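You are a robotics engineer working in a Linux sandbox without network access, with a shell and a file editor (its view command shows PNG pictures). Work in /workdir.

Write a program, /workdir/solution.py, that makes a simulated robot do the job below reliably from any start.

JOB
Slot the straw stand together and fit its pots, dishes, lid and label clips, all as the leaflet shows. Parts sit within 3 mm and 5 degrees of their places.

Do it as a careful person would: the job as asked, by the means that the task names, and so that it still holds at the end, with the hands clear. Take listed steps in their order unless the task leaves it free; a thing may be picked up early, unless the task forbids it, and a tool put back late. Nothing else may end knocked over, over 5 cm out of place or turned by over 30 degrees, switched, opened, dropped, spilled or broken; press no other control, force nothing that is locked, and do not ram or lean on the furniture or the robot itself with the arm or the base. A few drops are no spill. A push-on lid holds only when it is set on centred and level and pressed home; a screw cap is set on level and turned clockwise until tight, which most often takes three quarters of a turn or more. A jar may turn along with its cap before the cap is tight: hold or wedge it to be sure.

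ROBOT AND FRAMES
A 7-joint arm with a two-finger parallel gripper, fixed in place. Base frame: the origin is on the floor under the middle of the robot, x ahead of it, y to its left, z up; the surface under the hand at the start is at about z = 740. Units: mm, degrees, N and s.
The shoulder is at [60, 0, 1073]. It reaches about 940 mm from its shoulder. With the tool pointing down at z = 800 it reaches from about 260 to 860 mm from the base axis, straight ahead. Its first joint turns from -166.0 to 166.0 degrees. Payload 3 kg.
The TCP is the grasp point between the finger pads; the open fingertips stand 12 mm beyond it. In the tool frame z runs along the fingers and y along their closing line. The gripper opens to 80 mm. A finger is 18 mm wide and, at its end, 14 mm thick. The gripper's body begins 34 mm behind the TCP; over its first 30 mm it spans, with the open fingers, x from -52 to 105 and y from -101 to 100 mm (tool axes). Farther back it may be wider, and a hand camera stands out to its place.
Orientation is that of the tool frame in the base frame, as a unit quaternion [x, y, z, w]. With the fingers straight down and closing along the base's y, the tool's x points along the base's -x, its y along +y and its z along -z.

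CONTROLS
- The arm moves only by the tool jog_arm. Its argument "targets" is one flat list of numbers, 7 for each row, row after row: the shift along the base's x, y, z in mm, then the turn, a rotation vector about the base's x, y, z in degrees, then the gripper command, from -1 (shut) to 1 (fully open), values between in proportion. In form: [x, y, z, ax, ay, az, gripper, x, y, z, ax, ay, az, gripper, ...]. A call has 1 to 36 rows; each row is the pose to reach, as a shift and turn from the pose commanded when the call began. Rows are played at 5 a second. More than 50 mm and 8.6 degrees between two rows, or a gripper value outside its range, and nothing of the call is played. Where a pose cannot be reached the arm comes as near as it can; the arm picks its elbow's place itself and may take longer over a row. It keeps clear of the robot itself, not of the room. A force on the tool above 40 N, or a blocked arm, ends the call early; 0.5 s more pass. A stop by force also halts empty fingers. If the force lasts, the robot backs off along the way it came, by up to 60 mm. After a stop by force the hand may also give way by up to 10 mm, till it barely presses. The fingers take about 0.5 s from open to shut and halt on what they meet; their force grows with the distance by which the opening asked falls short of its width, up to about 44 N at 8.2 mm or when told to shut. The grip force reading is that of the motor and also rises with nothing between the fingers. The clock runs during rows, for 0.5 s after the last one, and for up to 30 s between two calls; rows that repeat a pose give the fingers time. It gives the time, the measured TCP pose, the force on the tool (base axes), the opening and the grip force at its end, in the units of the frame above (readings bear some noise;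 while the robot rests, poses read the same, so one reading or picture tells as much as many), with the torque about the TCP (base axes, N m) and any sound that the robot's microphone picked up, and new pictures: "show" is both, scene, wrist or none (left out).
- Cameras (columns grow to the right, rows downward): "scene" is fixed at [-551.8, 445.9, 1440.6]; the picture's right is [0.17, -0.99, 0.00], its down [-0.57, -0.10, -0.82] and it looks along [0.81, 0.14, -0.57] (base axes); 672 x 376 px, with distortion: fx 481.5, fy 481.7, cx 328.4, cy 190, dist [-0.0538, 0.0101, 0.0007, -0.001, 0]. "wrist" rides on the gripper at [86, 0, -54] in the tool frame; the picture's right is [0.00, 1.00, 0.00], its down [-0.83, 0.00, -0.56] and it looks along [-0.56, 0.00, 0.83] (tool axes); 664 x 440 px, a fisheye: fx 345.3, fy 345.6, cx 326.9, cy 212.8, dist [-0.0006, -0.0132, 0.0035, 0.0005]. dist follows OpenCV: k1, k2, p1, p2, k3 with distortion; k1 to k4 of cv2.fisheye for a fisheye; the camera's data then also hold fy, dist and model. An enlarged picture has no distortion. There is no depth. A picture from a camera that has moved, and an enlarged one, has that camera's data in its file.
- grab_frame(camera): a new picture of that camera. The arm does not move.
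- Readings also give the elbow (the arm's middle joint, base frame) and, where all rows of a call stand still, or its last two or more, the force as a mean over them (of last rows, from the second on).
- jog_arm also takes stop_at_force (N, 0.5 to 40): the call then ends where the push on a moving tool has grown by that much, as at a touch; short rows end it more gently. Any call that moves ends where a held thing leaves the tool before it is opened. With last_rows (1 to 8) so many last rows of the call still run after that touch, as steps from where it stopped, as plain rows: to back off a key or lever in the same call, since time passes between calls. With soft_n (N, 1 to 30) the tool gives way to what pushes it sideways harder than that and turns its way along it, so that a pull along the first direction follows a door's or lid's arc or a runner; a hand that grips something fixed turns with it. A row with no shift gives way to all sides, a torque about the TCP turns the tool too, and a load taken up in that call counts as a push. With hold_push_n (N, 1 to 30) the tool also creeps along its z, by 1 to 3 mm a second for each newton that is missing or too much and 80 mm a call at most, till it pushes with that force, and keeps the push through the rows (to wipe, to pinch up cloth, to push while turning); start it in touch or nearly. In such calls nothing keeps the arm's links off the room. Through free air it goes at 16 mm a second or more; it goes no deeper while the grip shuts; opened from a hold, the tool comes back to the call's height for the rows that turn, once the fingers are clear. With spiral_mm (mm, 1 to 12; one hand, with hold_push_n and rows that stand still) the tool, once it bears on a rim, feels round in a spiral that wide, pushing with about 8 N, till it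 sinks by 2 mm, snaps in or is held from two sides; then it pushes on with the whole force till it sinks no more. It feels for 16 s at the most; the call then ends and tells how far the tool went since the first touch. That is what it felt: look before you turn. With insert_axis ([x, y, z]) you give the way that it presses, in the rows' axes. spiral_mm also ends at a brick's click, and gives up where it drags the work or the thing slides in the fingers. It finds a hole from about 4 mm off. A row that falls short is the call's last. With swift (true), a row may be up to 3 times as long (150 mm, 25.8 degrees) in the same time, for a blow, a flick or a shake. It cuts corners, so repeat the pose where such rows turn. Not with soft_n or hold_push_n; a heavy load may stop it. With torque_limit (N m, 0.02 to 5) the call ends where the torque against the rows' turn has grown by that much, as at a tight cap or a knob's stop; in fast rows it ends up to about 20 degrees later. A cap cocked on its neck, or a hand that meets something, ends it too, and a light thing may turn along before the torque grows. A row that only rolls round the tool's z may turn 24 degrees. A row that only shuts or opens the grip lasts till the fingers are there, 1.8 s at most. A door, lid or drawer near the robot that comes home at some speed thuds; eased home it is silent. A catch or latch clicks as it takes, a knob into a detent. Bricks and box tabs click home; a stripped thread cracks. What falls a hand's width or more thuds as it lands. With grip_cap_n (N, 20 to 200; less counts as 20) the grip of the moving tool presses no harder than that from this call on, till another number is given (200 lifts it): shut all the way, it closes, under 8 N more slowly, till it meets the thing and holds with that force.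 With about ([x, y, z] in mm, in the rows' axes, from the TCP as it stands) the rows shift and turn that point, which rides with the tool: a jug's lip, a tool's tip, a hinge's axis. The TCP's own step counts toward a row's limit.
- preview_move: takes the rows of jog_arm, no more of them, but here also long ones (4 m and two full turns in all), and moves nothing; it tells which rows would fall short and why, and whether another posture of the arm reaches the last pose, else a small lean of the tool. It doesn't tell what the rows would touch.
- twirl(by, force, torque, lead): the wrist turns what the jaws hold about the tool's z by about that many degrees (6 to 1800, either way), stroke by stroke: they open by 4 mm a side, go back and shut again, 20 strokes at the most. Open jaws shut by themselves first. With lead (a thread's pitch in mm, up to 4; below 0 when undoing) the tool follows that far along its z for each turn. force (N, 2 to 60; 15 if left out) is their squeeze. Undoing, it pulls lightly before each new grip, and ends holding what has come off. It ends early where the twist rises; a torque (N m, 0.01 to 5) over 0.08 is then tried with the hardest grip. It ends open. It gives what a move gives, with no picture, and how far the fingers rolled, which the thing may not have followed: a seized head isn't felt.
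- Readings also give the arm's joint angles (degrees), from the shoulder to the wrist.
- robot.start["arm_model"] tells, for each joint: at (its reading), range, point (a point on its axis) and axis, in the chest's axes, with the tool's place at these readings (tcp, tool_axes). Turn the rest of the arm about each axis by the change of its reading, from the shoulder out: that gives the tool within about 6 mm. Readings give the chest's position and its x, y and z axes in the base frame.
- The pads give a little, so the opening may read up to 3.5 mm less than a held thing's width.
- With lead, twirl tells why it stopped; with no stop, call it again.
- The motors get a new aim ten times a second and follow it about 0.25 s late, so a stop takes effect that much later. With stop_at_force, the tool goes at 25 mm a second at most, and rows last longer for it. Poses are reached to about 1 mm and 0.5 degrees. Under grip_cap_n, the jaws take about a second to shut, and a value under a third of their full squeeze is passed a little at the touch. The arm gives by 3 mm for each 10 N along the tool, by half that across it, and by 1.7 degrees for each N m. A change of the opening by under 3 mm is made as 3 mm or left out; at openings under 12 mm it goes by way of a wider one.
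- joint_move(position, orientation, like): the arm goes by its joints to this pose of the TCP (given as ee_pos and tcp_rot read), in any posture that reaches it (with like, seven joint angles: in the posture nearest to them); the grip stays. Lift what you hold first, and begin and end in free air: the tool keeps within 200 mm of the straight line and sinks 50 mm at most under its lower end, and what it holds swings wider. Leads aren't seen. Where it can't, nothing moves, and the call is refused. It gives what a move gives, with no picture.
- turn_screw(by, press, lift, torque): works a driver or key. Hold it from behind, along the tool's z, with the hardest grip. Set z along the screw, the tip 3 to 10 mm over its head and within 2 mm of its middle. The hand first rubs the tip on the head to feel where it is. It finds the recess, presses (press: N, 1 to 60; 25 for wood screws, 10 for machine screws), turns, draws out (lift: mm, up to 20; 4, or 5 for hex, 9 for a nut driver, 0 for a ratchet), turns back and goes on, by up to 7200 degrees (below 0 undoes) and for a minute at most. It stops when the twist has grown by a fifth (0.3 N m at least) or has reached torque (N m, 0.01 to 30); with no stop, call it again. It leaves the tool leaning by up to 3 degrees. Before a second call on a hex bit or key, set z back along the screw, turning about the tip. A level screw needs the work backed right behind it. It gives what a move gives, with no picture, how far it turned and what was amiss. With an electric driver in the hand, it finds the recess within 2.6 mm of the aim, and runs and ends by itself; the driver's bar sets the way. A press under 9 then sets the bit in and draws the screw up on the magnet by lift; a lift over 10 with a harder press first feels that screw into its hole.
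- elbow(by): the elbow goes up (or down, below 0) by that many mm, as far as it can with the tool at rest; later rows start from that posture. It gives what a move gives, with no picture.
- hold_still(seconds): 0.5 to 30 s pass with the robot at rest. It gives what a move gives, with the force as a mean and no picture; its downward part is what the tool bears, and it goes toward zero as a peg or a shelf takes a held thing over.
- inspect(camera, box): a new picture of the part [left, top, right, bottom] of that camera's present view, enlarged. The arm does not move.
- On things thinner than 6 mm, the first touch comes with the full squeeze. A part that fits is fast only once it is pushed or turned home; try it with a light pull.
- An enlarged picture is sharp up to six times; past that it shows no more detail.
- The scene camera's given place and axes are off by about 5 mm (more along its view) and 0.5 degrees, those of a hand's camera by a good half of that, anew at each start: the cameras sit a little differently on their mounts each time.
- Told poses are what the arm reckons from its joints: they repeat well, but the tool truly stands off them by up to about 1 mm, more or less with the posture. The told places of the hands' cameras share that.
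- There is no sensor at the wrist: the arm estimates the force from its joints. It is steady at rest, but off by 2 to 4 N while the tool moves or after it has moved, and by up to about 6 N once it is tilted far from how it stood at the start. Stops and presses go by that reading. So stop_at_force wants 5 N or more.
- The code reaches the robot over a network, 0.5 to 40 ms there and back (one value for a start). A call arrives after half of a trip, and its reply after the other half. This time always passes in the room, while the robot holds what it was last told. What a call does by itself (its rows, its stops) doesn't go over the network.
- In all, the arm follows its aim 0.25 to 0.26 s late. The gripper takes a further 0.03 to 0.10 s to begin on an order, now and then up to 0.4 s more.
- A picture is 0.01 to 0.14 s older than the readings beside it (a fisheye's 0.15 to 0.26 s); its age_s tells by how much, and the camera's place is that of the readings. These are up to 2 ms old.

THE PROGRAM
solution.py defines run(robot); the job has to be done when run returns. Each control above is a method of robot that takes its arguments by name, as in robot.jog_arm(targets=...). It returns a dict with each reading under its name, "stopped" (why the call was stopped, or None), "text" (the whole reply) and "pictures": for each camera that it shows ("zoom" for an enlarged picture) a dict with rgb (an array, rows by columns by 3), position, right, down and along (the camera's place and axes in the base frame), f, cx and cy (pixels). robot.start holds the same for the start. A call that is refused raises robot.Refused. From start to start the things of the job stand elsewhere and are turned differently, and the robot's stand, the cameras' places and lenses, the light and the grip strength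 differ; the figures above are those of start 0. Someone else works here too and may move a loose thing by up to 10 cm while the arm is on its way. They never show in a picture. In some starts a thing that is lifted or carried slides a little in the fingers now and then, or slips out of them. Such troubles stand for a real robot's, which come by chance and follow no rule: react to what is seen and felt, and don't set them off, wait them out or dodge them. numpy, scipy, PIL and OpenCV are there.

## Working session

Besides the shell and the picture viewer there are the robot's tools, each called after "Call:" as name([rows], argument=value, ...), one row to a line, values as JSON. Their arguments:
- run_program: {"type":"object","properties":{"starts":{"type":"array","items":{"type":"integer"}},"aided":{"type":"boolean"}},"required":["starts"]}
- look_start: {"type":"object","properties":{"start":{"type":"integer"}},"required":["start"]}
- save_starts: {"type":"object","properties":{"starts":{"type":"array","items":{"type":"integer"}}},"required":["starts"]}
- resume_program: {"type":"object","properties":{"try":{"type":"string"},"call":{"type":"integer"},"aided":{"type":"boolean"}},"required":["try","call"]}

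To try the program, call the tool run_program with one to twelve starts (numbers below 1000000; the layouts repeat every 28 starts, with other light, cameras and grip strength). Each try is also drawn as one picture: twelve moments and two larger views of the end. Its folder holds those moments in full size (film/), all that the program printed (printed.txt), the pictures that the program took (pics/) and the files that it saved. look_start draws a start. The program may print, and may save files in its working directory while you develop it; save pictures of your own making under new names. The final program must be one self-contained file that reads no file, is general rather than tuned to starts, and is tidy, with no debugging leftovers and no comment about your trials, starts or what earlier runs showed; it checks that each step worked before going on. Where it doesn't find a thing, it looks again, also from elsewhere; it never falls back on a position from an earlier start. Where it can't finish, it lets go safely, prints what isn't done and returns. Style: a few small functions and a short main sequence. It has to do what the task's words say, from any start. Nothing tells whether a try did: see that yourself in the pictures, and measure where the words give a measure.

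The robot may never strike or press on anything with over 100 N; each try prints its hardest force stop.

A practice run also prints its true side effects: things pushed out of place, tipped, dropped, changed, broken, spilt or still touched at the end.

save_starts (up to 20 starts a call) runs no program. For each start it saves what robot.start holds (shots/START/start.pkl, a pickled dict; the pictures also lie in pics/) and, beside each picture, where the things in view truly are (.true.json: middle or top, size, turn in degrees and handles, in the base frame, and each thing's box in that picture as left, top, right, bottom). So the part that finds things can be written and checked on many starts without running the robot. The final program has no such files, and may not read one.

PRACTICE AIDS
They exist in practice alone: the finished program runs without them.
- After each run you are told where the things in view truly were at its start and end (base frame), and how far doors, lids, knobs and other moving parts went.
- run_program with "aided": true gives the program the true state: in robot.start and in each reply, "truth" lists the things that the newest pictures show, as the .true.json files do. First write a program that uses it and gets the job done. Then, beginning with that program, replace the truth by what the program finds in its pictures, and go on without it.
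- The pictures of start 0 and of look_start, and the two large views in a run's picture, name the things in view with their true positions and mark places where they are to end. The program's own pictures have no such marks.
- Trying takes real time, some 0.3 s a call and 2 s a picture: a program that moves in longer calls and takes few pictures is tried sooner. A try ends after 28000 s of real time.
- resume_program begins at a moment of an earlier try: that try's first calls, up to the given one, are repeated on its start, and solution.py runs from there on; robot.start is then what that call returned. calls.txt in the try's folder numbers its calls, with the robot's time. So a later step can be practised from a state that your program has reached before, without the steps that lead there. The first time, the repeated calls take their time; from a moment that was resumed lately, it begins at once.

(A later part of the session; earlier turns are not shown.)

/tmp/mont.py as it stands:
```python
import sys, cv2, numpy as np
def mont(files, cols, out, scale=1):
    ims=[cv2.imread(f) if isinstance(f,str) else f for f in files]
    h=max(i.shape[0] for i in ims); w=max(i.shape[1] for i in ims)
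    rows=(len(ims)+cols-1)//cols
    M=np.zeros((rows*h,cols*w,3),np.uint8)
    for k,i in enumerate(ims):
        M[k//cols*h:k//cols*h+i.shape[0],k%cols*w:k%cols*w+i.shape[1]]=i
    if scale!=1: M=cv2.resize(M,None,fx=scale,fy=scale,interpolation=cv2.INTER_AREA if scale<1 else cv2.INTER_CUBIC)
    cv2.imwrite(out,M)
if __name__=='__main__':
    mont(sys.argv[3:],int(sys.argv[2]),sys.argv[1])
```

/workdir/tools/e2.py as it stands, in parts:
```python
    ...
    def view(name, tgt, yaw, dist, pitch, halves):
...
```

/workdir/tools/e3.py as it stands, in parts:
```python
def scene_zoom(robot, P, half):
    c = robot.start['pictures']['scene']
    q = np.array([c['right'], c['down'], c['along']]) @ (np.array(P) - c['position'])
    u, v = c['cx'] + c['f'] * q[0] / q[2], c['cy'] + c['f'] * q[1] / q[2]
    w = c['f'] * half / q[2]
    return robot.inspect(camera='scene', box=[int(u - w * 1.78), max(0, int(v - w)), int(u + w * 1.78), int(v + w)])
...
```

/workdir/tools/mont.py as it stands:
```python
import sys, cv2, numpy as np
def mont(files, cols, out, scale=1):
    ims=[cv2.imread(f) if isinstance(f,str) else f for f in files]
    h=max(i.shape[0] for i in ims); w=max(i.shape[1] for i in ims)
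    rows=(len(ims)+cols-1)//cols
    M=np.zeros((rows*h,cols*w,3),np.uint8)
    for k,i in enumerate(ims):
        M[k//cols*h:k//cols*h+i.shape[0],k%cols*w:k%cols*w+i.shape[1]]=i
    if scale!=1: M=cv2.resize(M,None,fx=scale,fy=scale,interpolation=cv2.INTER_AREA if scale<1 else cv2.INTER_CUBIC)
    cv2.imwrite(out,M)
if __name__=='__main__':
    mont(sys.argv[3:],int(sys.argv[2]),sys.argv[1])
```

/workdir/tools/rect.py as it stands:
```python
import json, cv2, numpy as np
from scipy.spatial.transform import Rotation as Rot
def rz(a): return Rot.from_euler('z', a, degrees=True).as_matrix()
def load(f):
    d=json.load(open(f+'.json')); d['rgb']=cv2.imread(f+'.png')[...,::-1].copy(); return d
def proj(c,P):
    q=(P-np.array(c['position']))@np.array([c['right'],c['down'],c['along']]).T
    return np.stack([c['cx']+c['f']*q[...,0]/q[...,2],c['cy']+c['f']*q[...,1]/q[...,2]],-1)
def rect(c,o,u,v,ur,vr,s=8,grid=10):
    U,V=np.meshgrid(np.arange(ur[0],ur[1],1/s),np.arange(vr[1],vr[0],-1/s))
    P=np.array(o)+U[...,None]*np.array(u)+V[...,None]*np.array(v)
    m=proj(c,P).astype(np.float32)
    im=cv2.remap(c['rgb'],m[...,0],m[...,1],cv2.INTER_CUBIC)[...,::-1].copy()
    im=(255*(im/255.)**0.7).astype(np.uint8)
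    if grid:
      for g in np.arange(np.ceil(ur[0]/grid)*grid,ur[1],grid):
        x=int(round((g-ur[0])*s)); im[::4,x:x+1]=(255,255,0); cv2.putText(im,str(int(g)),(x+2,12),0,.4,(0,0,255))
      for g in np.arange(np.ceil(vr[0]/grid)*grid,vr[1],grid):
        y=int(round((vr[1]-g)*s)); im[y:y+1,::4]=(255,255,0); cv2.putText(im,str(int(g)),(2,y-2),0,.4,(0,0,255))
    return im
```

View /workdir/pics/m1.png

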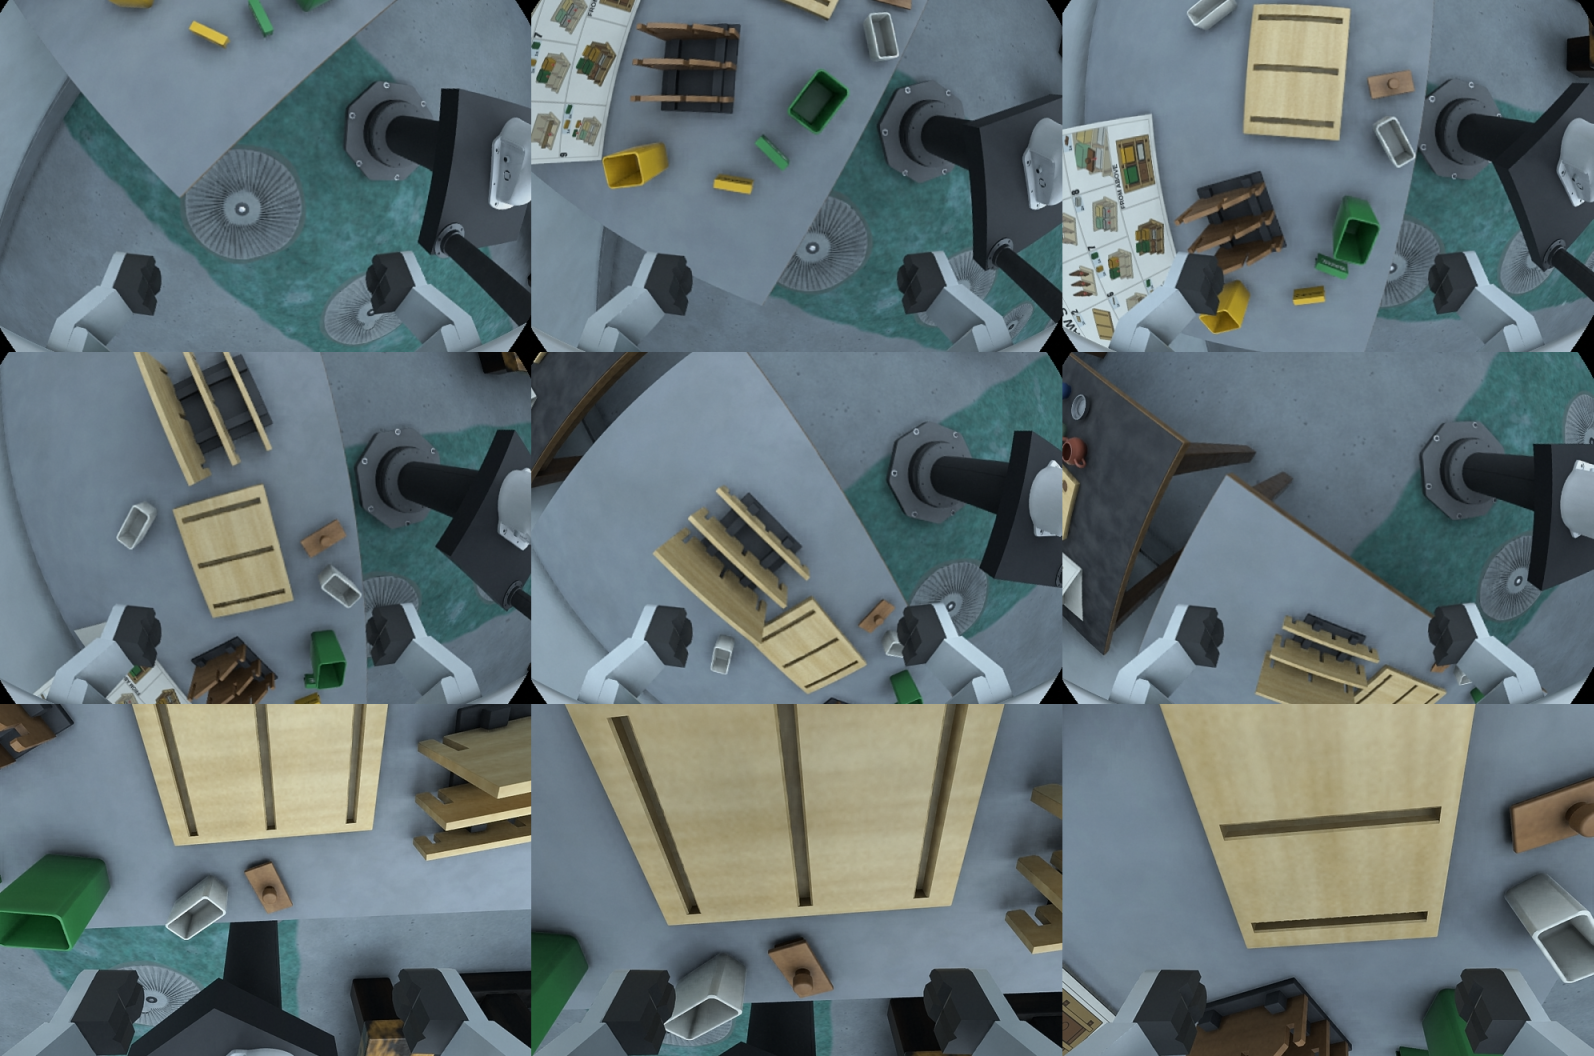

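```bash
cd /workdir; mkdir -p src; cat > src/a_geometry.py <<'EOF'
"""Builds the straw stand as its leaflet shows. Units: mm and degrees; poses are 4x4 matrices."""
from collections import namedtuple
from itertools import product

import cv2
import numpy as np
from numpy.linalg import inv, norm
from scipy.spatial import ConvexHull
from scipy.spatial.transform import Rotation

TABLE_Z = 740.0
UP = np.array([0.0, 0.0, 1.0])


class Mishap(Exception):
    """A step did not go as it should."""


# ---------------------------------------------------------------- poses and shapes

def frame(x=0.0, y=0.0, z=0.0, yaw=0.0, pitch=0.0, roll=0.0):
    pose = np.eye(4)
    pose[:3, :3] = Rotation.from_euler("ZYX", [yaw, pitch, roll], degrees=True).as_matrix()
    pose[:3, 3] = x, y, z
    return pose


def nudge(steps):
    """The pose(s) of a shift and a rotation vector."""
    steps = np.asarray(steps, float)
    pose = np.tile(np.eye(4), steps.shape[:-1] + (1, 1))
    pose[..., :3, :3] = Rotation.from_rotvec(steps[..., 3:], degrees=True).as_matrix()
    pose[..., :3, 3] = steps[..., :3]
    return pose


def difference(start, end):
    """The shift and the rotation vector that lead from one pose to another."""
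    turn = Rotation.from_matrix(end[:3, :3] @ start[:3, :3].T).as_rotvec(degrees=True)
    return np.r_[end[:3, 3] - start[:3, 3], turn]


def rotate(pose, vectors):
    return vectors @ np.swapaxes(pose[..., :3, :3], -1, -2)


def apply(pose, points):
    return rotate(pose, points) + pose[..., None, :3, 3]


def unit(vectors):
    return vectors / (norm(vectors, axis=-1, keepdims=True) + 1e-12)


def heading(vector):
    return np.degrees(np.arctan2(vector[1], vector[0]))


def box(xs, ys, zs):
    return np.array(list(product(xs, ys, zs)), float)


def slab(outline, half):
    """An outline in x and z, given a thickness in y."""
    return np.array([(x, y, z) for x, z in outline for y in (-half, half)], float)


class Shape:
    """A union of convex solids, with points along the edges that it shows."""

    def __init__(self, solids, bevel=0.0, spacing=3.0):
        self.solids, self.bevel = solids, bevel
        self.corners = np.vstack(solids)
        hulls = [ConvexHull(solid) for solid in solids]
        faces = [np.unique(hull.equations.round(6), axis=0) for hull in hulls]
        self.planes = np.array([np.resize(f, (max(map(len, faces)), 4)) for f in faces])
        edges = np.array([row for hull in hulls for row in edge_points(hull, spacing)])
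        bare = np.all([self.distance(edges[:, 0] + 0.1 * edges[:, k]) > 0.01 for k in (2, 3)], 0)
        self.edges = edges[bare]

    def distance(self, points):
        """About how far the points are outside the shape."""
        return (self.planes[..., :3] @ points.T + self.planes[..., 3:]).max(1).min(0)

    def hides(self, eye, points):
        """Which points lie behind the shape as seen from the eye."""
        rays = points - eye
        slope = self.planes[..., :3] @ rays.T + 1e-9
        crossing = -(self.planes[..., :3] @ eye + self.planes[..., 3])[..., None] / slope
        enter = np.where(slope < 0, crossing, 0).max(1)
        leave = np.where(slope > 0, crossing, 1 - 1 / norm(rays, axis=1)).min(1)
        return (enter < np.minimum(leave, 1 - 1 / norm(rays, axis=1))).any(0)


def edge_points(hull, spacing):
    """Yields point, direction and both face normals along the edges of a convex solid."""
    for face, (corners, neighbours) in enumerate(zip(hull.simplices, hull.neighbors)):
        for k, other in enumerate(neighbours):
            first, second = hull.equations[[face, other], :3]
            start, end = hull.points[np.delete(corners, k)]
            if other > face and first @ second < 0.995:
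                count = int(norm(end - start) / spacing + 0.3)
                for share in (np.arange(count) + 0.5) / max(count, 1):
                    yield start + share * (end - start), unit(end - start), first, second


def base_shape():
    lands = [[(-108, 8), (-108, 18), (-89.7, 18), (-88.3, 16), (-88.3, 8)],
             [(-79.7, 8), (-79.7, 16), (-78.3, 18), (-5.7, 18), (-4.3, 16), (-4.3, 8)]]
    solids = [slab(land, 67.4) * (side, 1, 1) for land in lands for side in (1, -1)]
    solids += [box((-108, 108), (67.4 * side, 78 * side), (8, 18)) for side in (1, -1)]
    return Shape(solids + [box((-108, 108), (-78, 78), (0, 8))])


def panel_shape():
    teeth = [[(-67, 28), (-67, 44.2), (-65.2, 46), (-60.1, 46), (-58.3, 44.2), (-58.3, 28)],
             [(-49.7, 28), (-49.7, 44.2), (-47.9, 46), (-14.1, 76), (-12.3, 74.2), (-12.3, 28)],
             [(-3.7, 43), (-3.7, 74.2), (-1.9, 76), (47.9, 100), (49.7, 98.2), (49.7, 43)],
             [(58.3, 55), (58.3, 98.2), (60.1, 100), (65.2, 100), (67, 98.2), (67, 55)]]
    steps = [box((x, 67), (-4, 4), zs) for x, zs in ((-67, (0, 28)), (-12.3, (28, 43)), (49.7, (43, 55)))]
    return Shape([slab(tooth, 4) for tooth in teeth] + steps)


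def board_shape(height, slot):
    teeth = [slab([(a, slot), (a, 1.8), (a + 1.8, 0), (b - 1.8, 0), (b, 1.8), (b, slot)], 4)
             for a, b in ((-102, -88.3), (-79.7, -4.3), (4.3, 79.7), (88.3, 102))]
    return Shape(teeth + [box((-102, 102), (-4, 4), (slot, height))])


def tub_shape(width, height, radius, wall, taper, bevel):
    """An open, slightly tapered box with round corners."""
    def ring(inset, z):
        return np.array([((37 - radius) * sx + (radius - inset) * np.cos(angle),
                          (width / 2 - radius) * sy + (radius - inset) * np.sin(angle), z)
                         for k, (sx, sy) in enumerate(((1, 1), (-1, 1), (-1, -1), (1, -1)))
                         for angle in np.radians(90 * k + np.arange(0, 91, 30))])
    rings = np.array([ring(0, height), ring(wall, height), ring(taper, 0), ring(taper + wall, 0)])
    walls = [rings[:, [k - 1, k]].reshape(-1, 3) for k in range(16)]
    return Shape(walls + [np.vstack([ring(taper + wall, z) for z in (0, 3)])], bevel)


def lid_shape():
    circle = [(np.cos(angle), np.sin(angle)) for angle in np.radians(np.arange(0, 360, 30))]
    knob = np.array([(r * c, r * s, z) for r, z in ((6, 9), (8.5, 19), (8.5, 29)) for c, s in circle])
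    return Shape([box((-32.5, 32.5), (-13.5, 13.5), (0, 4)), box((-37, 37), (-18, 18), (4, 9)), knob], 0.8)


def clip_shape():
    legs = [box((-31, 31), (4.2 * side, 7.3 * side), (0, 12)) for side in (1, -1)]
    return Shape(legs + [box((-31, 31), (-7.3, 7.3), (12, 34))], 0.4)


def rest_shape():
    bars = [box((33.5 * side, 49.5 * side), ys, (8, 22)) for side in (1, -1)
            for ys in ((-73, -56.5), (-47.5, -4.5), (4.5, 47.5), (56.5, 73))]
    return Shape(bars + [box((-65, 65), (-75, 75), (0, 8))], 0.8)


def hand_shape(gap):
    """The gripper in the tool's frame."""
    finger = [box((-9, 9), (0, 14.5), (-6, 12)),
              np.vstack([box((-9, 9), (7, 15.5), [-6]), box((-10.5, 10.5), (17, 26), [-22])]),
              box((-10.5, 10.5), (11, 26), (-22, -34))]
    body = [box((-21, 21), (-101, 101), (-34, -115)), box((-45, 45), (-45, 45), (-90, -260)),
            box((-52, -29), (-22, 22), (-45, -82))]
    fingers = [(solid + (0, gap / 2, 0)) * (1, side, 1) for solid in finger for side in (1, -1)]
    return Shape(fingers + body)
EOF
cat > src/b_vision.py <<'EOF'


# ---------------------------------------------------------------- pictures and model fitting

LENS = frame(86.2, 0, -54.1) @ frame(pitch=-34.2) @ frame(yaw=90)  # the wrist camera in the tool's frame
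CAMERA_BODY = Shape([box((72, 106), (-15, 15), (-48, -85)), box((20, 90), (-6, 6), (-68, -100))])


class Thing:
    """A shape with a pose, which is relative to its parent: another thing, or the room."""

    def __init__(self, name, shape=None, colour=None, pose=None, parent=None):
        self.name, self.shape, self.colour, self.pose, self.parent = name, shape, colour, pose, parent

    def world(self, view=None):
        if self is HAND and view:
            return view.hand
        return self.parent.world(view) @ self.pose if self.parent else self.pose

    def attach(self, parent):
        self.pose, self.parent = inv(parent.world()) @ self.world() if parent else self.world(), parent

    def rides_on(self, other):
        return self is other or bool(self.parent and self.parent.rides_on(other))


HAND = Thing("hand", pose=np.eye(4))
CAMERA = Thing("camera", pose=LENS, parent=HAND)


class View:
    """A picture of the wrist camera, with the hand's pose and shape at that moment."""

    def __init__(self, picture, gap):
        told = np.eye(4)
        told[:3] = np.array([picture[key] for key in ("right", "down", "along", "position")]).T
        self.hand, self.fingers = told @ inv(LENS), hand_shape(gap)
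        self.focal = np.array([picture["f"], picture.get("fy", picture["f"])])
        self.centre = np.array([picture["cx"], picture["cy"]])
        self.fisheye = picture["dist"] if picture.get("model") == "fisheye" else None
        self.rgb = cv2.GaussianBlur(picture["rgb"].astype(np.float32), (0, 0), 0.8)

    def project(self, points):
        """Pixels of points given in the camera's frame."""
        if self.fisheye is None:
            return self.centre + self.focal * points[..., :2] / np.maximum(points[..., 2:], 1e-3)
        side = np.hypot(points[..., :1], points[..., 1:2]) + 1e-9
        angle = np.arctan2(side, points[..., 2:])
        bent = angle * np.polyval([*self.fisheye[::-1], 1], angle ** 2)
        return self.centre + self.focal * points[..., :2] * bent / side

    def placing(self, thing):
        """The thing's pose in the camera's frame."""
        return inv(CAMERA.world(self)) @ thing.world(self)

    def inside(self, pixels, margin=3):
        height, width = self.rgb.shape[:2]
        return (pixels >= margin).all(-1) & (pixels < (width - margin, height - margin)).all(-1)

    def hidden(self, points, things):
        """Which points, given in the camera's frame, lie behind the hand or one of the things."""
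        hidden = np.zeros(len(points), bool)
        for shape, thing in [(self.fingers, HAND)] + [(t.shape, t) for t in things]:
            back = inv(self.placing(thing))
            hidden |= shape.hides(back[:3, 3], apply(back, points))
        return hidden


def sample(image, pixels):
    flat = pixels.astype(np.float32).reshape(len(pixels), -1, 2)
    found = cv2.remap(image, flat, None, cv2.INTER_LINEAR, borderMode=cv2.BORDER_REPLICATE)
    return found.reshape(*pixels.shape[:-1], -1)


def visible_edges(view, thing, things):
    """Points and directions of the thing's edges that the view should show, in the thing's frame."""
    placing = view.placing(thing)
    point, along, first, second = np.swapaxes(thing.shape.edges, 0, 1)
    ray = unit(point - inv(placing)[:3, 3])
    facing = np.array([(first * ray).sum(1), (second * ray).sum(1)]) < 0
    bend = (first * second).sum(1, keepdims=True)
    outline = facing[0] != facing[1]
    keep = outline | (facing.all(0) & (bend[:, 0] < 0.85))
    keep &= view.inside(view.project(apply(placing, point))) & (abs((along * ray).sum(1)) < 0.97)
    outward = unit(first + second)
    keep[keep] = ~view.hidden(apply(placing, (point + 0.3 * outward)[keep]), things)
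    grazing = unit(np.cross(along, ray))
    grazing *= np.sign((grazing * outward).sum(1, keepdims=True))
    rounding = np.where(outline[:, None], grazing, outward) - (first + second) / (1 + bend)
    return (point + thing.shape.bevel * rounding)[keep], along[keep]


Match = namedtuple("Match", "view thing points pixels normals scale found")


def match_edges(view, thing, points, along, reach):
    """Finds the picture's edge next to each model point, within about reach mm."""
    placing = view.placing(thing)
    seen = apply(placing, points)
    pixels = view.project(seen)
    tangents = unit(view.project(apply(placing, points + along)) - pixels)
    normals = tangents[:, ::-1] * (1, -1)
    scale = norm(view.project(seen + unit(np.cross(seen, rotate(placing, along)))) - pixels, axis=1)
    width = np.clip(reach * scale, 1.5, 25)[:, None]
    steps = np.arange(-int(2 * width.max()) - 3, int(2 * width.max()) + 4)
    lines = pixels[:, None] + steps[:, None] * normals[:, None]
    profile = np.mean([sample(view.rgb, lines + k * tangents[:, None]) for k in (-2, 0, 2)], 0)
    slope = norm(np.gradient(profile, axis=1), axis=2) / (profile.mean((1, 2))[:, None] + 25)
    left, here, right = slope[:, :-2], slope[:, 1:-1], slope[:, 2:]
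    peak = (here >= left) & (here > right) & (here > 0.02)
    merit = peak * np.sqrt(here) * np.exp(-0.5 * (steps[1:-1] / width) ** 2) * (abs(steps[1:-1]) <= 2 * width)
    best = np.arange(len(points)), merit.argmax(1)
    offset = steps[1:-1][best[1]] + 0.5 * (left - right)[best] / np.minimum((left - 2 * here + right)[best], -1e-9)
    found = merit[best] > 0
    return Match(view, thing, points, pixels + (offset * found)[:, None] * normals, normals, scale, found)


def misses(match):
    """How far, in mm, each model point is from its edge in the picture."""
    pixels = match.view.project(apply(match.view.placing(match.thing), match.points))
    return ((pixels - match.pixels) * match.normals).sum(1) / match.scale


def fit(shown, freedom, views, things, reaches=(3, 2, 1.2, 0.8, 0.5, 0.4)):
    """Adjusts poses until the edges of the shown things lie on those in the views.

    freedom maps a thing to (pivot, spread): it may shift and turn about the pivot, a frame of
    its own, by about spread. Returns the share of the expected edge points that were seen."""
    starts = {thing: thing.pose for thing in freedom}

    def place(steps):
        for (thing, (pivot, spread)), step in zip(freedom.items(), steps.reshape(-1, 6)):
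            thing.pose = starts[thing] @ pivot @ nudge(step * spread) @ inv(pivot)

    def residuals(steps):
        place(steps)
        return np.concatenate([misses(match) for match in matches])

    steps = np.zeros(6 * len(freedom))
    for turn, reach in enumerate(reaches):
        if turn % 2 == 0:
            edges = [(v, t, *visible_edges(v, t, things)) for v in views for t in shown]
        matches = [match_edges(*edge, reach) for edge in edges if len(edge[2])]
        if not matches:
            return 0.0
        found = np.concatenate([match.found for match in matches])
        noise = np.hypot(0.12, 0.4 / np.concatenate([match.scale for match in matches]))
        miss = residuals(steps)
        slopes = np.array([residuals(steps + 0.01 * axis) - miss for axis in np.eye(len(steps))]).T / 0.01
        change = np.zeros_like(steps)
        for _ in range(6):
            left = (miss + slopes @ change) / np.maximum(0.6 * reach, 1.5 * noise)
            weighted = slopes.T * found / (3 * noise * (1 + left ** 2)) ** 2
            change = -np.linalg.solve(weighted @ slopes + np.eye(len(steps)), weighted @ miss + steps)
        steps = steps + change
        miss = residuals(steps)
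    return float((found & (abs(miss) < 3 * noise)).sum() / max(len(found), 20))
EOF
cat > tools/dbg.py <<'EOF'
def draw(view, shown, things, up=1, reach=0.5):
    im = np.clip(view.rgb * (150 / np.median(view.rgb)), 0, 255).astype(np.uint8)[..., ::-1].copy()
    if up != 1: im = cv2.resize(im, None, fx=up, fy=up, interpolation=cv2.INTER_CUBIC)
    for t in shown:
        p, a = visible_edges(view, t, things)
        if not len(p): continue
        m = match_edges(view, t, p, a, reach); e = misses(m)
        px = view.project(apply(view.placing(t), p))
        ok = m.found & (abs(e) < 3 * np.hypot(0.12, 0.4 / m.scale))
        for q, o, f in zip(px, ok, m.found):
            cv2.circle(im, tuple(int(round(16 * ((v + .5) * up - .5))) for v in q), 20, (255, 0, 0) if o else (0, 0, 255) if f else (255, 0, 255), -1, cv2.LINE_AA, 4)
    return im
EOF
cat > tools/load.py <<'EOF'
import glob, sys, pickle, time
sys.path.insert(0, '/workdir/tools')
from mont import mont
for _f in sorted(glob.glob('/workdir/src/*.py')) + ['/workdir/tools/dbg.py']:
    exec(compile(open(_f).read(), _f, 'exec'))
np.set_printoptions(precision=2, suppress=True, linewidth=200)
EOF
cat > tools/t1.py <<'EOF'
exec(open('tools/load.py').read())
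ims=[]
for f in sorted(glob.glob('runs/007*/log.pkl')):
    L=pickle.load(open(f,'rb'))
    T={t['name']:t for t in L['start']['truth']}
    b=T['stand base']
    base=Thing('base',base_shape(),pose=frame(*b['centre'][:2],740,b['yaw'])); p0=base.pose
    views=[View(z['pictures']['zoom'],80) for m,z in L['calib']]
    CAMERA.pose=LENS
    t=time.time()
    fr={base:(np.eye(4),[5,5,1,.1,.1,3]),CAMERA:(np.eye(4),[3,3,3,.4,.4,.4])}
    s=fit([base],fr,views,[base],(6,5,4,3,2,1.2,.8,.5,.4,.4))
    print(f,round(s,2),'base',difference(p0,base.pose),'cam',difference(LENS,CAMERA.pose),round(time.time()-t,1))
    p1=base.pose
    for v in views:
        base.pose=p1
        s=fit([base],{base:(np.eye(4),[5,5,3,.1,.1,3])},[v],[base],(1,.8,.5,.4))
        print('     ',round(s,2),difference(p1,base.pose)[[0,1,2,5]],end='')
    print()
    ims.append(draw(views[2],[base],[base]))
mont(ims[:3],3,'pics/m1.png')
for m,z in L['calib']:
    for t in z['truth']:
        if t['name']=='leaflet': print(t)
print([t for t in L['full']['truth'] if t['name']=='leaflet'])
EOF
python3 tools/t1.py
```

```text
runs/007_start0/log.pkl 0.86 base [-0.16  0.34 -0.36  0.01 -0.11 -0.44] cam [-0.06  0.36 -2.94  0.21 -0.21 -0.  ] 0.2
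      0.77 [-0.19 -0.28 -0.96 -0.08]      0.86 [ 0.15 -0.18  0.14 -0.04]      0.8 [-0.07  0.13 -0.1   0.03]      0.92 [-0.21  0.36  0.4  -0.03]      0.9 [-0.08 -0.06  0.24  0.03]
runs/007_start1/log.pkl 0.89 base [ 0.38 -0.27  0.91  0.1   0.03 -0.01] cam [-3.18 -1.63  6.97 -0.4  -0.22  0.04] 0.2
      0.84 [ 0.05 -0.1  -0.79 -0.12]      0.88 [ 0.23  0.16  0.05 -0.1 ]      0.9 [0.29 0.36 0.28 0.01]      0.91 [-0.15 -0.3   0.22  0.05]      0.93 [-0.14 -0.12 -0.13  0.04]
runs/007_start14/log.pkl 0.86 base [-0.62  1.26 -0.06  0.1   0.03 -0.28] cam [-0.17  1.04 -0.72 -0.25  0.21 -0.05] 0.2
      0.84 [-0.08 -0.3  -0.73 -0.1 ]      0.86 [ 0.03 -0.05  0.09 -0.05]      0.97 [0.33 0.31 0.36 0.04]      0.79 [0.19 0.22 0.   0.07]      0.91 [-0.23 -0.3  -0.45  0.04]
runs/007_start16/log.pkl 0.89 base [-0.47  0.71  0.01 -0.03  0.03  0.07] cam [-2.69  1.24  0.06  0.06  0.25  0.  ] 0.2
      0.78 [ 0.13 -0.13  0.08 -0.12]      0.89 [ 0.37 -0.38  0.76 -0.01]      0.94 [-0.04  0.13  0.    0.03]      0.87 [ 0.01 -0.09 -0.16  0.01]      0.9 [ 0.12 -0.08 -0.17  0.01]
runs/007_start18/log.pkl 0.89 base [-0.    0.09 -0.09  0.07  0.1   0.08] cam [-2.3  -2.64 -0.03 -0.47 -0.13  0.09] 0.2
      0.82 [ 0.01 -0.01 -0.73 -0.1 ]      0.89 [ 0.07  0.14 -0.04 -0.02]      0.93 [0.04 0.04 0.26 0.02]      0.89 [-0.14 -0.07  0.2   0.05]      0.92 [ 0.05 -0.11 -0.12  0.02]
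runs/007_start2/log.pkl 0.83 base [-0.82 -0.29  0.38  0.14  0.05  0.08] cam [-0.2   0.41  2.94  0.07  0.11  0.02] 0.2
      0.84 [-0.15 -0.24 -0.64 -0.1 ]      0.82 [-0.01  0.02  0.69 -0.04]      0.87 [0.59 0.26 0.85 0.04]      0.8 [ 0.14 -0.01  0.28  0.01]      0.88 [-0.22 -0.21 -0.72  0.04]
runs/007_start7/log.pkl 0.9 base [-0.61  0.78 -0.06 -0.14 -0.09 -0.07] cam [ 1.11  0.69 -0.59  0.32  0.29 -0.03] 0.2
      0.84 [-0.14  0.07 -0.83 -0.11]      0.74 [ 0.11 -0.05  0.64 -0.14]      0.91 [ 0.13  0.31 -0.5   0.01]      0.88 [ 0.05 -0.03  0.15  0.04]      0.97 [-0.33 -0.25  0.15  0.  ]
runs/007_start9/log.pkl 0.88 base [-0.04 -0.5   0.18  0.05  0.02 -0.81] cam [-2.02  4.63  1.44 -0.   -0.14 -0.17] 0.2
      0.79 [ 0.07 -0.09  0.43 -0.11]      0.89 [ 0.04  0.05  0.09 -0.04]      0.99 [ 0.21 -0.    0.08  0.07]      0.86 [-0.04  0.04 -0.13  0.06]      0.93 [-0.43 -0.04 -0.2   0.06]
[]
```

View /workdir/pics/m1.png

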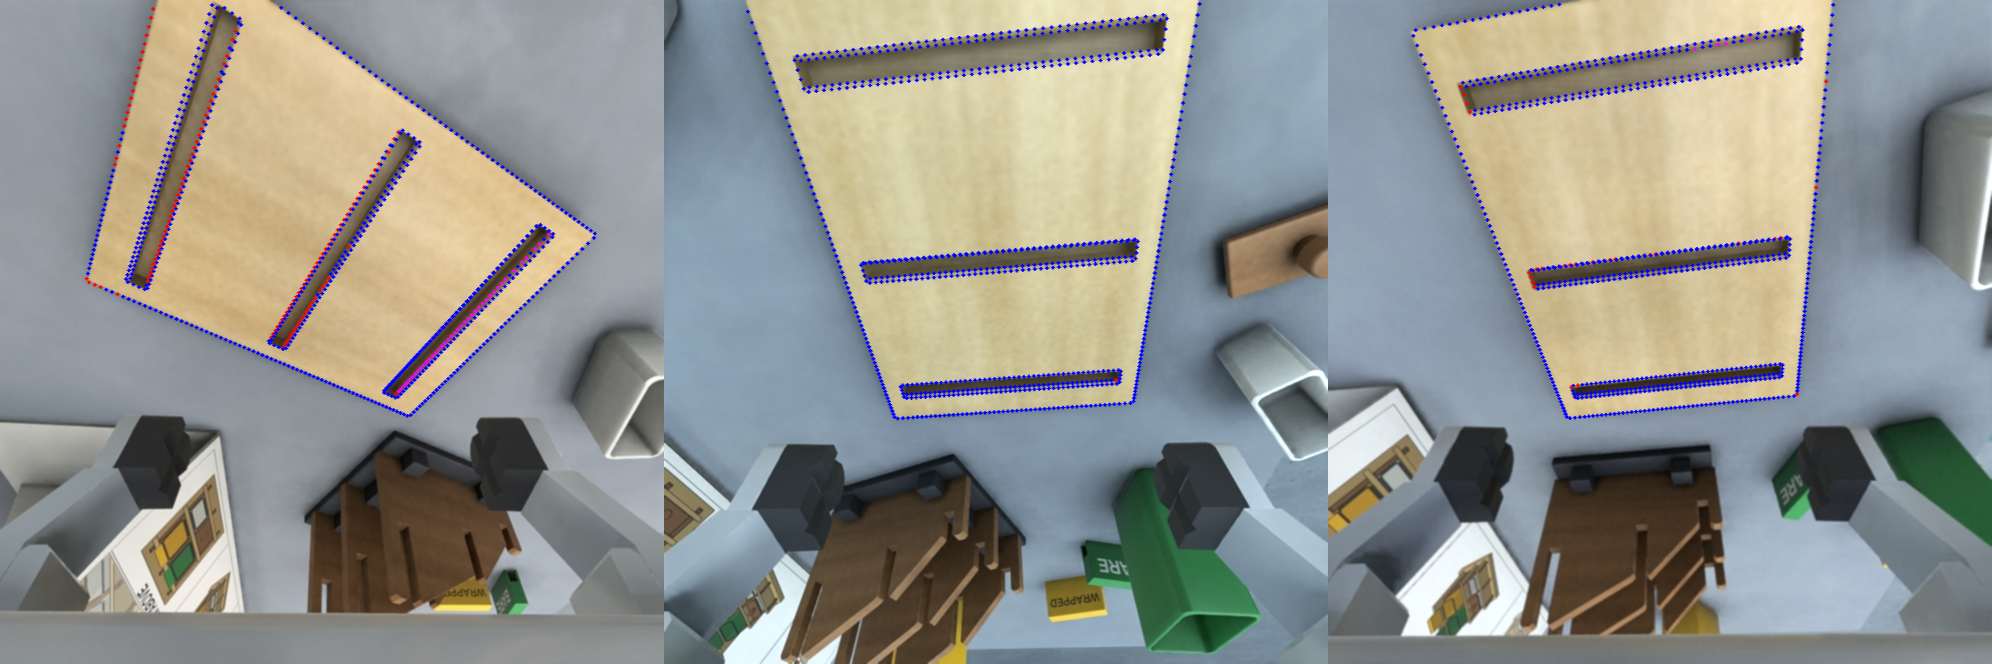

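```bash
cd /workdir; cat > tools/t2.py <<'EOF'
exec(open('tools/load.py').read())
from rect import load
P='runs/004_start0/pics/'
def V(n):
    f=glob.glob(P+'%03d_*.png'%n)[0][:-4]; return View(load(f),80)
CAMERA.pose=LENS.copy(); CAMERA.pose[:3,3]+=[-.06,.36,-2.94]; CAMERA.pose[:3,:3]=nudge([0,0,0,.21,-.21,0])[:3,:3]@LENS[:3,:3]
def report(thing,views,allv=None,others=()):
    from collections import defaultdict
    for v in views:
        p,a=visible_edges(v,thing,[thing,*others])
        if not len(p): continue
        m=match_edges(v,thing,p,a,0.45); e=misses(m)
        G=defaultdict(list)
        for i in range(len(p)):
            if not m.found[i]: continue
            k=np.argmax(abs(a[i])); q=p[i]-a[i]*p[i][k]/a[i][k]
            # displacement in thing frame, perpendicular to the ray
            pl=v.placing(thing); ray=unit(p[i]-inv(pl)[:3,3]); n=unit(np.cross(ray,a[i]))
            s=np.sign((v.project(apply(pl,(p[i]+n)[None]))[0]-v.project(apply(pl,p[i][None]))[0])@m.normals[i])
            j=np.argmax(abs(n)); s*=np.sign(n[j])
            G[('xyz'[k],tuple(np.round(q).astype(int)),'xyz'[j])].append(-e[i]*s)
        print('; '.join(f"{k[0]}({k[1][0]},{k[1][1]},{k[1][2]}) d{k[2]}{np.median(x):+.2f}" for k,x in sorted(G.items()) if len(x)>=2))
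        print()
if __name__=='__main__':
    base=Thing('base',base_shape(),pose=frame(457,560,740,-155.4))
    vs=[V(n) for n in (5,6,7,8,9)]
    print(fit([base],{base:(np.eye(4),[5,5,3,.3,.3,3])},vs,[base]),difference(frame(457,560,740,-155.4),base.pose))
    report(base,vs[1:])
    vs=[V(n) for n in (14,15,16)]
    print(fit([base],{base:(np.eye(4),[5,5,3,.3,.3,3])},vs,[base]),difference(frame(457,560,740,-155.4),base.pose))
    report(base,vs)
    p=Thing('p',panel_shape(),pose=frame(232,604,748,24))
    vs=[V(n) for n in (21,22,23,24)]
    print(fit([p],{p:(np.eye(4),[5,5,3,.3,.3,3])},vs,[p]),difference(frame(232,604,748,24),p.pose))
    report(p,vs[1:])
    p=Thing('p',board_shape(36,18),pose=frame(532,290,748,-46))
    vs=[V(n) for n in (35,36,37)]
    print(fit([p],{p:(np.eye(4),[5,5,3,.3,.3,3])},vs,[p]),difference(frame(532,290,748,-46),p.pose))
    report(p,vs[1:])
EOF
python3 tools/t2.py
```

```text
0.8683055311676909 [ 0.05  1.13 -1.23  0.12 -0.03 -0.07]
x(0,67,18) dy+0.32; x(0,78,18) dy-0.04; y(-6,0,18) dx-0.05; y(-4,0,16) dx+0.03; y(4,0,16) dx+0.02; y(6,0,18) dx+0.09

x(0,-78,18) dy+0.01; x(0,-67,18) dy-0.33; y(-6,0,18) dx+0.01; y(-4,0,16) dx+0.12; y(4,0,16) dx-0.06; y(6,0,18) dx+0.13

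x(0,67,18) dy+0.33; x(0,78,18) dy-0.03; y(78,0,18) dx+0.35; y(80,0,16) dx-0.41; y(88,0,16) dx+0.07; y(90,0,18) dx+0.48; y(108,0,18) dx+0.01

x(0,-78,18) dy+0.04; x(0,-67,18) dy-0.30; y(-108,0,18) dx+0.02; y(-90,0,18) dx-0.44; y(-88,0,16) dx-0.45; y(-80,0,16) dx+0.45; y(-78,0,18) dx-0.31

0.8970588235294118 [ 0.65  0.87 -0.32  0.25 -0.53 -0.01]
x(0,-78,18) dy+0.35; x(0,-67,18) dy-0.11; x(0,67,18) dy+0.39; x(0,78,18) dy-0.06; y(-108,0,18) dz-0.92; y(-90,0,18) dz-0.11; y(-88,0,16) dz+0.07; y(-78,0,18) dz-0.06; y(-6,0,18) dx-0.04; y(-4,0,16) dx-0.17; y(4,0,16) dx-0.08; y(6,0,18) dx-0.20; y(78,0,18) dx+0.08; y(80,0,16) dx+0.08; y(88,0,16) dx+1.03; y(90,0,18) dx+0.16; y(108,0,0) dx-0.21; y(108,0,18) dx+0.32; z(108,-78,0) dx-0.26; z(108,78,0) dx+0.01

x(0,67,18) dy+0.41; x(0,78,18) dy-0.02; y(-6,0,18) dx-0.11; y(-4,0,16) dx-0.26; y(4,0,16) dx+0.08; y(6,0,18) dx-0.04

x(0,-78,18) dy-0.02; x(0,-67,18) dy-0.41; y(78,0,18) dx+0.00; y(80,0,16) dx+0.00; y(88,0,16) dx-0.04; y(90,0,18) dx+0.14; y(108,0,0) dx-0.20; y(108,0,18) dx-0.04; z(108,-78,0) dx-0.05

0.9686028257456829 [-0.61  0.97  0.13  0.15  0.13  0.04]
x(0,-4,55) dz-0.10; x(0,-4,77) dz+0.03; x(0,-4,100) dz-0.04; x(0,4,55) dz-0.07; x(0,4,77) dz+0.02; x(0,4,100) dz+0.02; y(48,0,100) dx+0.24; y(50,0,98) dx+0.12; y(58,0,98) dx-0.00; y(60,0,100) dx+0.28; y(65,0,100) dx+0.60; y(67,0,98) dx+0.08; z(50,-4,0) dx+0.09; z(58,-4,0) dx-0.12; z(58,4,0) dx+0.10; z(67,-4,0) dx-0.09

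x(0,-4,43) dz+0.03; x(0,-4,77) dz+0.05; x(0,-4,89) dz+0.00; x(0,4,43) dz-0.01; x(0,4,77) dz+0.04; x(0,4,89) dz+0.05; y(-14,0,76) dx+0.05; y(-12,0,74) dx+0.09; y(-4,0,74) dx-0.07; z(-12,-4,0) dx+0.23; z(-12,4,0) dx+0.02; z(-4,-4,0) dx-0.08

x(0,-4,0) dz+0.16; x(0,-4,28) dz-0.00; x(0,-4,46) dz-0.01; x(0,-4,89) dz-0.00; x(0,4,28) dz-0.04; x(0,4,46) dz+0.01; x(0,4,89) dz+0.03; y(-67,0,44) dx-0.11; y(-65,0,46) dx-0.00; y(-60,0,46) dx-0.30; y(-58,0,44) dx+0.18; y(-50,0,44) dx-0.17; z(-67,-4,0) dx+0.07; z(-58,-4,0) dx-0.23; z(-58,4,0) dx-0.13; z(-50,-4,0) dx-0.09; z(-12,-4,0) dx+0.41; z(-12,4,0) dx+0.01

0.9439655172413793 [ 0.76  1.03  0.28  0.4  -0.33 -0.07]
x(0,-4,0) dz+0.37; x(0,-4,18) dz+0.80; x(0,-4,36) dz+0.01; x(0,4,36) dz-0.00; y(-4,0,2) dx-0.03; y(4,0,2) dx+0.20; z(-4,-4,0) dx+0.00; z(-4,4,0) dx-0.27; z(4,-4,0) dx-0.00; z(4,4,0) dx+0.08

x(0,-4,0) dz+0.24; x(0,-4,18) dz+0.51; x(0,-4,36) dz-0.02; x(0,4,36) dz-0.01; y(88,0,2) dx+0.15; y(102,0,36) dx+0.00; z(80,-4,0) dx+0.01; z(88,-4,0) dx+0.28; z(88,4,0) dx+0.25; z(102,-4,0) dx-0.04
```

```bash
cd /workdir; python3 - <<'EOF'
import re
s=open('src/a_geometry.py').read()
s=s.replace('''    """A union of convex solids, with points along the edges that it shows."""

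    def __init__(self, solids, bevel=0.0, spacing=3.0):
        self.solids, self.bevel = solids, bevel
''','''    """A union of convex solids, with points along its edges; bevel is their radius outside sharp."""

    def __init__(self, solids, bevel=0.0, sharp=(0, 0), spacing=3.0):
        self.solids = solids
''')
s=s.replace('''        self.edges = edges[bare]
''','''        self.edges = edges[bare]
        self.bevel = bevel * (abs(self.edges[:, 0, :2]) >= sharp).any(1, keepdims=True)
''')
s=s.replace('''(-78, 78), (0, 8))])''','''(-78, 78), (0, 8))], 1.3, sharp=(100, 72))''')
open('src/a_geometry.py','w').write(s)
EOF
cat > tools/t3.py <<'EOF'
exec(open('tools/t2.py').read().split("if __name__")[0])
base=Thing('base',base_shape(),pose=frame(457,560,740,-155.4))
vs=[V(n) for n in (5,6,7,8,9)]
print(fit([base],{base:(np.eye(4),[5,5,3,.3,.3,3])},vs,[base]),difference(frame(457,560,740,-155.4),base.pose))
report(base,vs[3:4])
ims=[]
for name,shape,pose,ns in (('pot',tub_shape(52,100,8,2.4,2,1.0),frame(180,395,740,-9),(52,57,62)),('dish',tub_shape(36,46,6,2.5,2,0.2),frame(361,210,740,155),(67,72,76)),
   ('lid',lid_shape(),frame(299,288,740,-68),(81,86,91)),('clip',clip_shape(),frame(-18,641,740,144),(96,101,106))):
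    t=Thing(name,shape,pose=pose)
    print('=====',name)
    for n in ns:
        v=V(n); t.pose=pose
        print(fit([t],{t:(np.eye(4),[5,5,1,.2,.2,3])},[v],[t],(4,3,2,1.2,.8,.5,.4)),difference(pose,t.pose))
        report(t,[v]); ims.append(draw(v,[t],[t]))
mont(ims,4,'pics/m1.png',.7)
EOF
python3 tools/t3.py | grep -v '^$' | cut -c1-700
```

```text
0.9034240561896401 [ 0.1   1.14 -0.12  0.08 -0.15 -0.07]
x(0,67,18) dy+0.08; x(0,78,17) dy-0.01; y(78,0,18) dx+0.08; y(80,0,16) dx+0.33; y(88,0,16) dx-0.21; y(90,0,18) dx+0.17; y(108,0,17) dx+0.06
===== pot
0.4430604982206406 [-3.27  1.79  2.75  0.24  0.15  1.41]
x(0,-57,100) dz-0.20; x(0,-55,100) dz+0.16; x(0,-26,99) dy+0.01; x(0,-24,100) dy+0.40; x(0,24,100) dy-0.77; x(0,26,99) dy-0.40; y(-42,0,100) dz+0.04; y(-40,0,100) dz+0.36; y(-37,0,100) dz+0.13; y(-35,0,0) dx-0.24; y(-35,0,100) dz+0.35; y(35,0,100) dz-0.42; y(36,0,100) dz+0.05; y(40,0,100) dz-0.06; y(41,0,100) dz-0.15; z(-34,-21,0) dy+0.23; z(-34,-20,0) dy+0.14; z(-34,18,0) dy-0.26; z(-34,20,0) dy-0.10; z(-34,21,0) dy-0.32; z(-32,-23,0) dy-0.35; z(-32,23,0) dy+0.46; z(-31,-23,0) dy-0.37; z(-31,23,0) dy+0.23; z(-28,-24,0) dy+0.09; z(-28,24,0) dy+0.07
0.5360281195079086 [ 0.61  0.08  0.52 -0.11 -0.    0.23]
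x(0,-33,100) dy-0.16; x(0,-32,0) dy-0.09; x(0,-32,100) dz+0.13; x(0,-26,100) dz-0.02; x(0,-24,0) dy+0.01; x(0,-24,100) dz+0.16; x(0,24,100) dz-0.36; x(0,26,100) dz+0.02; x(0,32,100) dz-0.01; x(0,33,100) dz-0.05; x(0,55,100) dz-0.28; y(-37,0,99) dx-0.05; y(-35,0,100) dx+0.47; y(35,0,100) dx-0.65; y(37,0,99) dx-0.05; z(-35,-17,0) dx-0.41; z(-34,-21,0) dx-0.46; z(-34,-20,0) dx-0.54; z(-32,-23,0) dx+0.11; z(-31,-23,0) dx+0.08; z(29,-23,0) dx-0.35; z(31,-23,0) dx-0.27; z(32,-23,0) dx+0.21; z(34,-21,0) dx+0.18; z(34,-20,0) dx+0.03; z(35,-17,0) dx+0.30
0.9594594594594594 [0.88 1.03 0.88 0.   0.   0.18]
x(0,-34,99) dy-0.14; x(0,-32,100) dy+0.58; x(0,-26,99) dy+0.03; x(0,-24,100) dy-0.19; x(0,24,100) dy-0.01; x(0,26,99) dy+0.04; x(0,32,100) dy-0.49; x(0,34,99) dy+0.27; x(0,55,100) dy-0.03; y(-42,0,99) dx-0.17; y(-40,0,100) dx+0.54; y(-37,0,99) dx+0.05; y(-35,0,100) dx-0.03; y(35,0,100) dx+0.01; y(37,0,99) dx-0.02; y(40,0,100) dx-0.53; y(42,0,99) dx+0.19
===== dish
0.6299694189602446 [-0.32  0.87  0.67  0.05  0.05  0.1 ]
x(0,-26,46) dy-0.20; x(0,-18,46) dy+0.14; x(0,-16,46) dy+0.55; x(0,13,3) dy+0.48; x(0,16,46) dy-0.30; x(0,18,46) dy+0.01; x(0,26,46) dy+0.24; y(-40,0,46) dz+0.08; y(-37,0,46) dz+0.11; y(-35,0,46) dz-0.31; y(-32,0,3) dx+0.19; y(35,0,0) dx-0.05; y(35,0,46) dx-0.16; y(37,0,46) dx+0.05; y(40,0,46) dx+0.49; z(31,-16,0) dy-0.13; z(31,16,0) dy+0.01; z(33,-15,0) dy-0.40; z(33,15,0) dy+0.33; z(34,-14,0) dy-0.77; z(34,14,0) dy+0.41; z(35,-12,0) dy-0.31; z(35,12,0) dy+0.03
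0.5648148148148148 [ 1.01 -0.35  1.77 -0.02 -0.01  0.62]
x(0,-51,46) dz-0.28; x(0,-26,46) dz-0.29; x(0,-18,46) dy+0.39; x(0,-16,46) dy+0.51; x(0,16,0) dy-0.10; x(0,16,46) dy-0.07; x(0,18,46) dy+0.08; x(0,26,46) dy+0.53; x(0,51,46) dx-0.19; y(-40,0,46) dx-0.23; y(-37,0,46) dx-0.06; y(-35,0,46) dx+0.22; y(35,0,46) dx-0.71; y(37,0,46) dx-0.46; y(40,0,46) dx-0.24; z(-35,12,0) dx-0.12; z(-34,14,0) dx-0.18; z(-33,15,0) dx-0.55; z(-31,16,0) dx-0.12; z(31,16,0) dx+0.20; z(33,15,0) dx-0.06; z(34,14,0) dx+0.26; z(35,12,0) dx+0.04
0.7944444444444444 [ 1.13  0.96 -0.36 -0.24  0.11  0.5 ]
x(0,-26,46) dy-0.27; x(0,-18,46) dy-0.06; x(0,-16,46) dy+0.17; x(0,-13,3) dy-0.89; x(0,13,3) dy+0.18; x(0,16,46) dy-0.22; x(0,18,46) dy-0.03; x(0,26,46) dy+0.17; x(0,51,46) dx-0.04; y(-40,0,46) dx-0.25; y(-37,0,46) dx-0.01; y(-35,0,46) dx+0.24; y(35,0,46) dx-0.23; y(37,0,46) dx+0.02; y(40,0,46) dx+0.20
===== lid
0.7857142857142857 [-0.54  2.62  0.67  0.09  0.05  0.33]
x(0,-18,8) dy+0.01; x(0,18,8) dy-0.02; y(-37,0,9) dx-0.06; y(37,0,4) dx+0.07; y(37,0,9) dx+0.00; z(0,-8,0) dy-0.44; z(0,8,0) dy+0.12; z(2,-3,0) dy-0.16
0.7796610169491526 [ 3.78  1.59  0.58 -0.02  0.    0.34]
x(0,-18,4) dy+0.07; x(0,-18,9) dy-0.03; x(0,18,9) dy-0.02; y(-37,0,8) dx-0.38; y(37,0,8) dx+0.04; z(-8,0,0) dx-0.41; z(-3,-2,0) dx+0.36; z(3,-2,0) dx-0.17; z(8,0,0) dx+0.33
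0.9761904761904762 [ 1.48  0.8  -0.25 -0.    0.    0.31]
x(0,-18,8) dy-0.05; x(0,-12,28) dx-0.40; x(0,-8,28) dy-0.42; x(0,8,28) dy+0.25; x(0,18,8) dy+0.07; y(-37,0,8) dx+0.06; y(-8,0,28) dx+0.16; y(8,0,28) dx-0.13; y(37,0,8) dx-0.04
===== clip
0.9560439560439561 [ 0.23  0.71  0.15 -0.03 -0.06  0.16]
x(0,-7,34) dy-0.08; x(0,-4,0) dy-0.01; x(0,4,0) dy+0.01; x(0,7,34) dy+0.37; y(-31,0,0) dx-0.11; y(-31,0,12) dx+0.12; y(-31,0,34) dx+0.06; y(31,0,34) dz-0.14; z(-31,-7,0) dy-0.08; z(-31,-4,0) dy+0.21; z(-31,4,0) dy-0.23; z(-31,7,0) dy+0.08
1.0 [ 0.75  0.42  0.16 -0.04  0.02  0.41]
x(0,-7,34) dy-0.05; x(0,7,0) dy+0.04; x(0,7,34) dy+0.01; y(-31,0,34) dx+0.00; y(31,0,34) dx+0.00; z(-31,7,0) dx+0.05; z(31,7,0) dx-0.04
1.0 [ 0.86  0.48 -0.2  -0.    0.    0.4 ]
x(0,-7,34) dy+0.04; x(0,7,34) dy-0.22; y(-31,0,34) dx-0.02; y(31,0,34) dx+0.02
```

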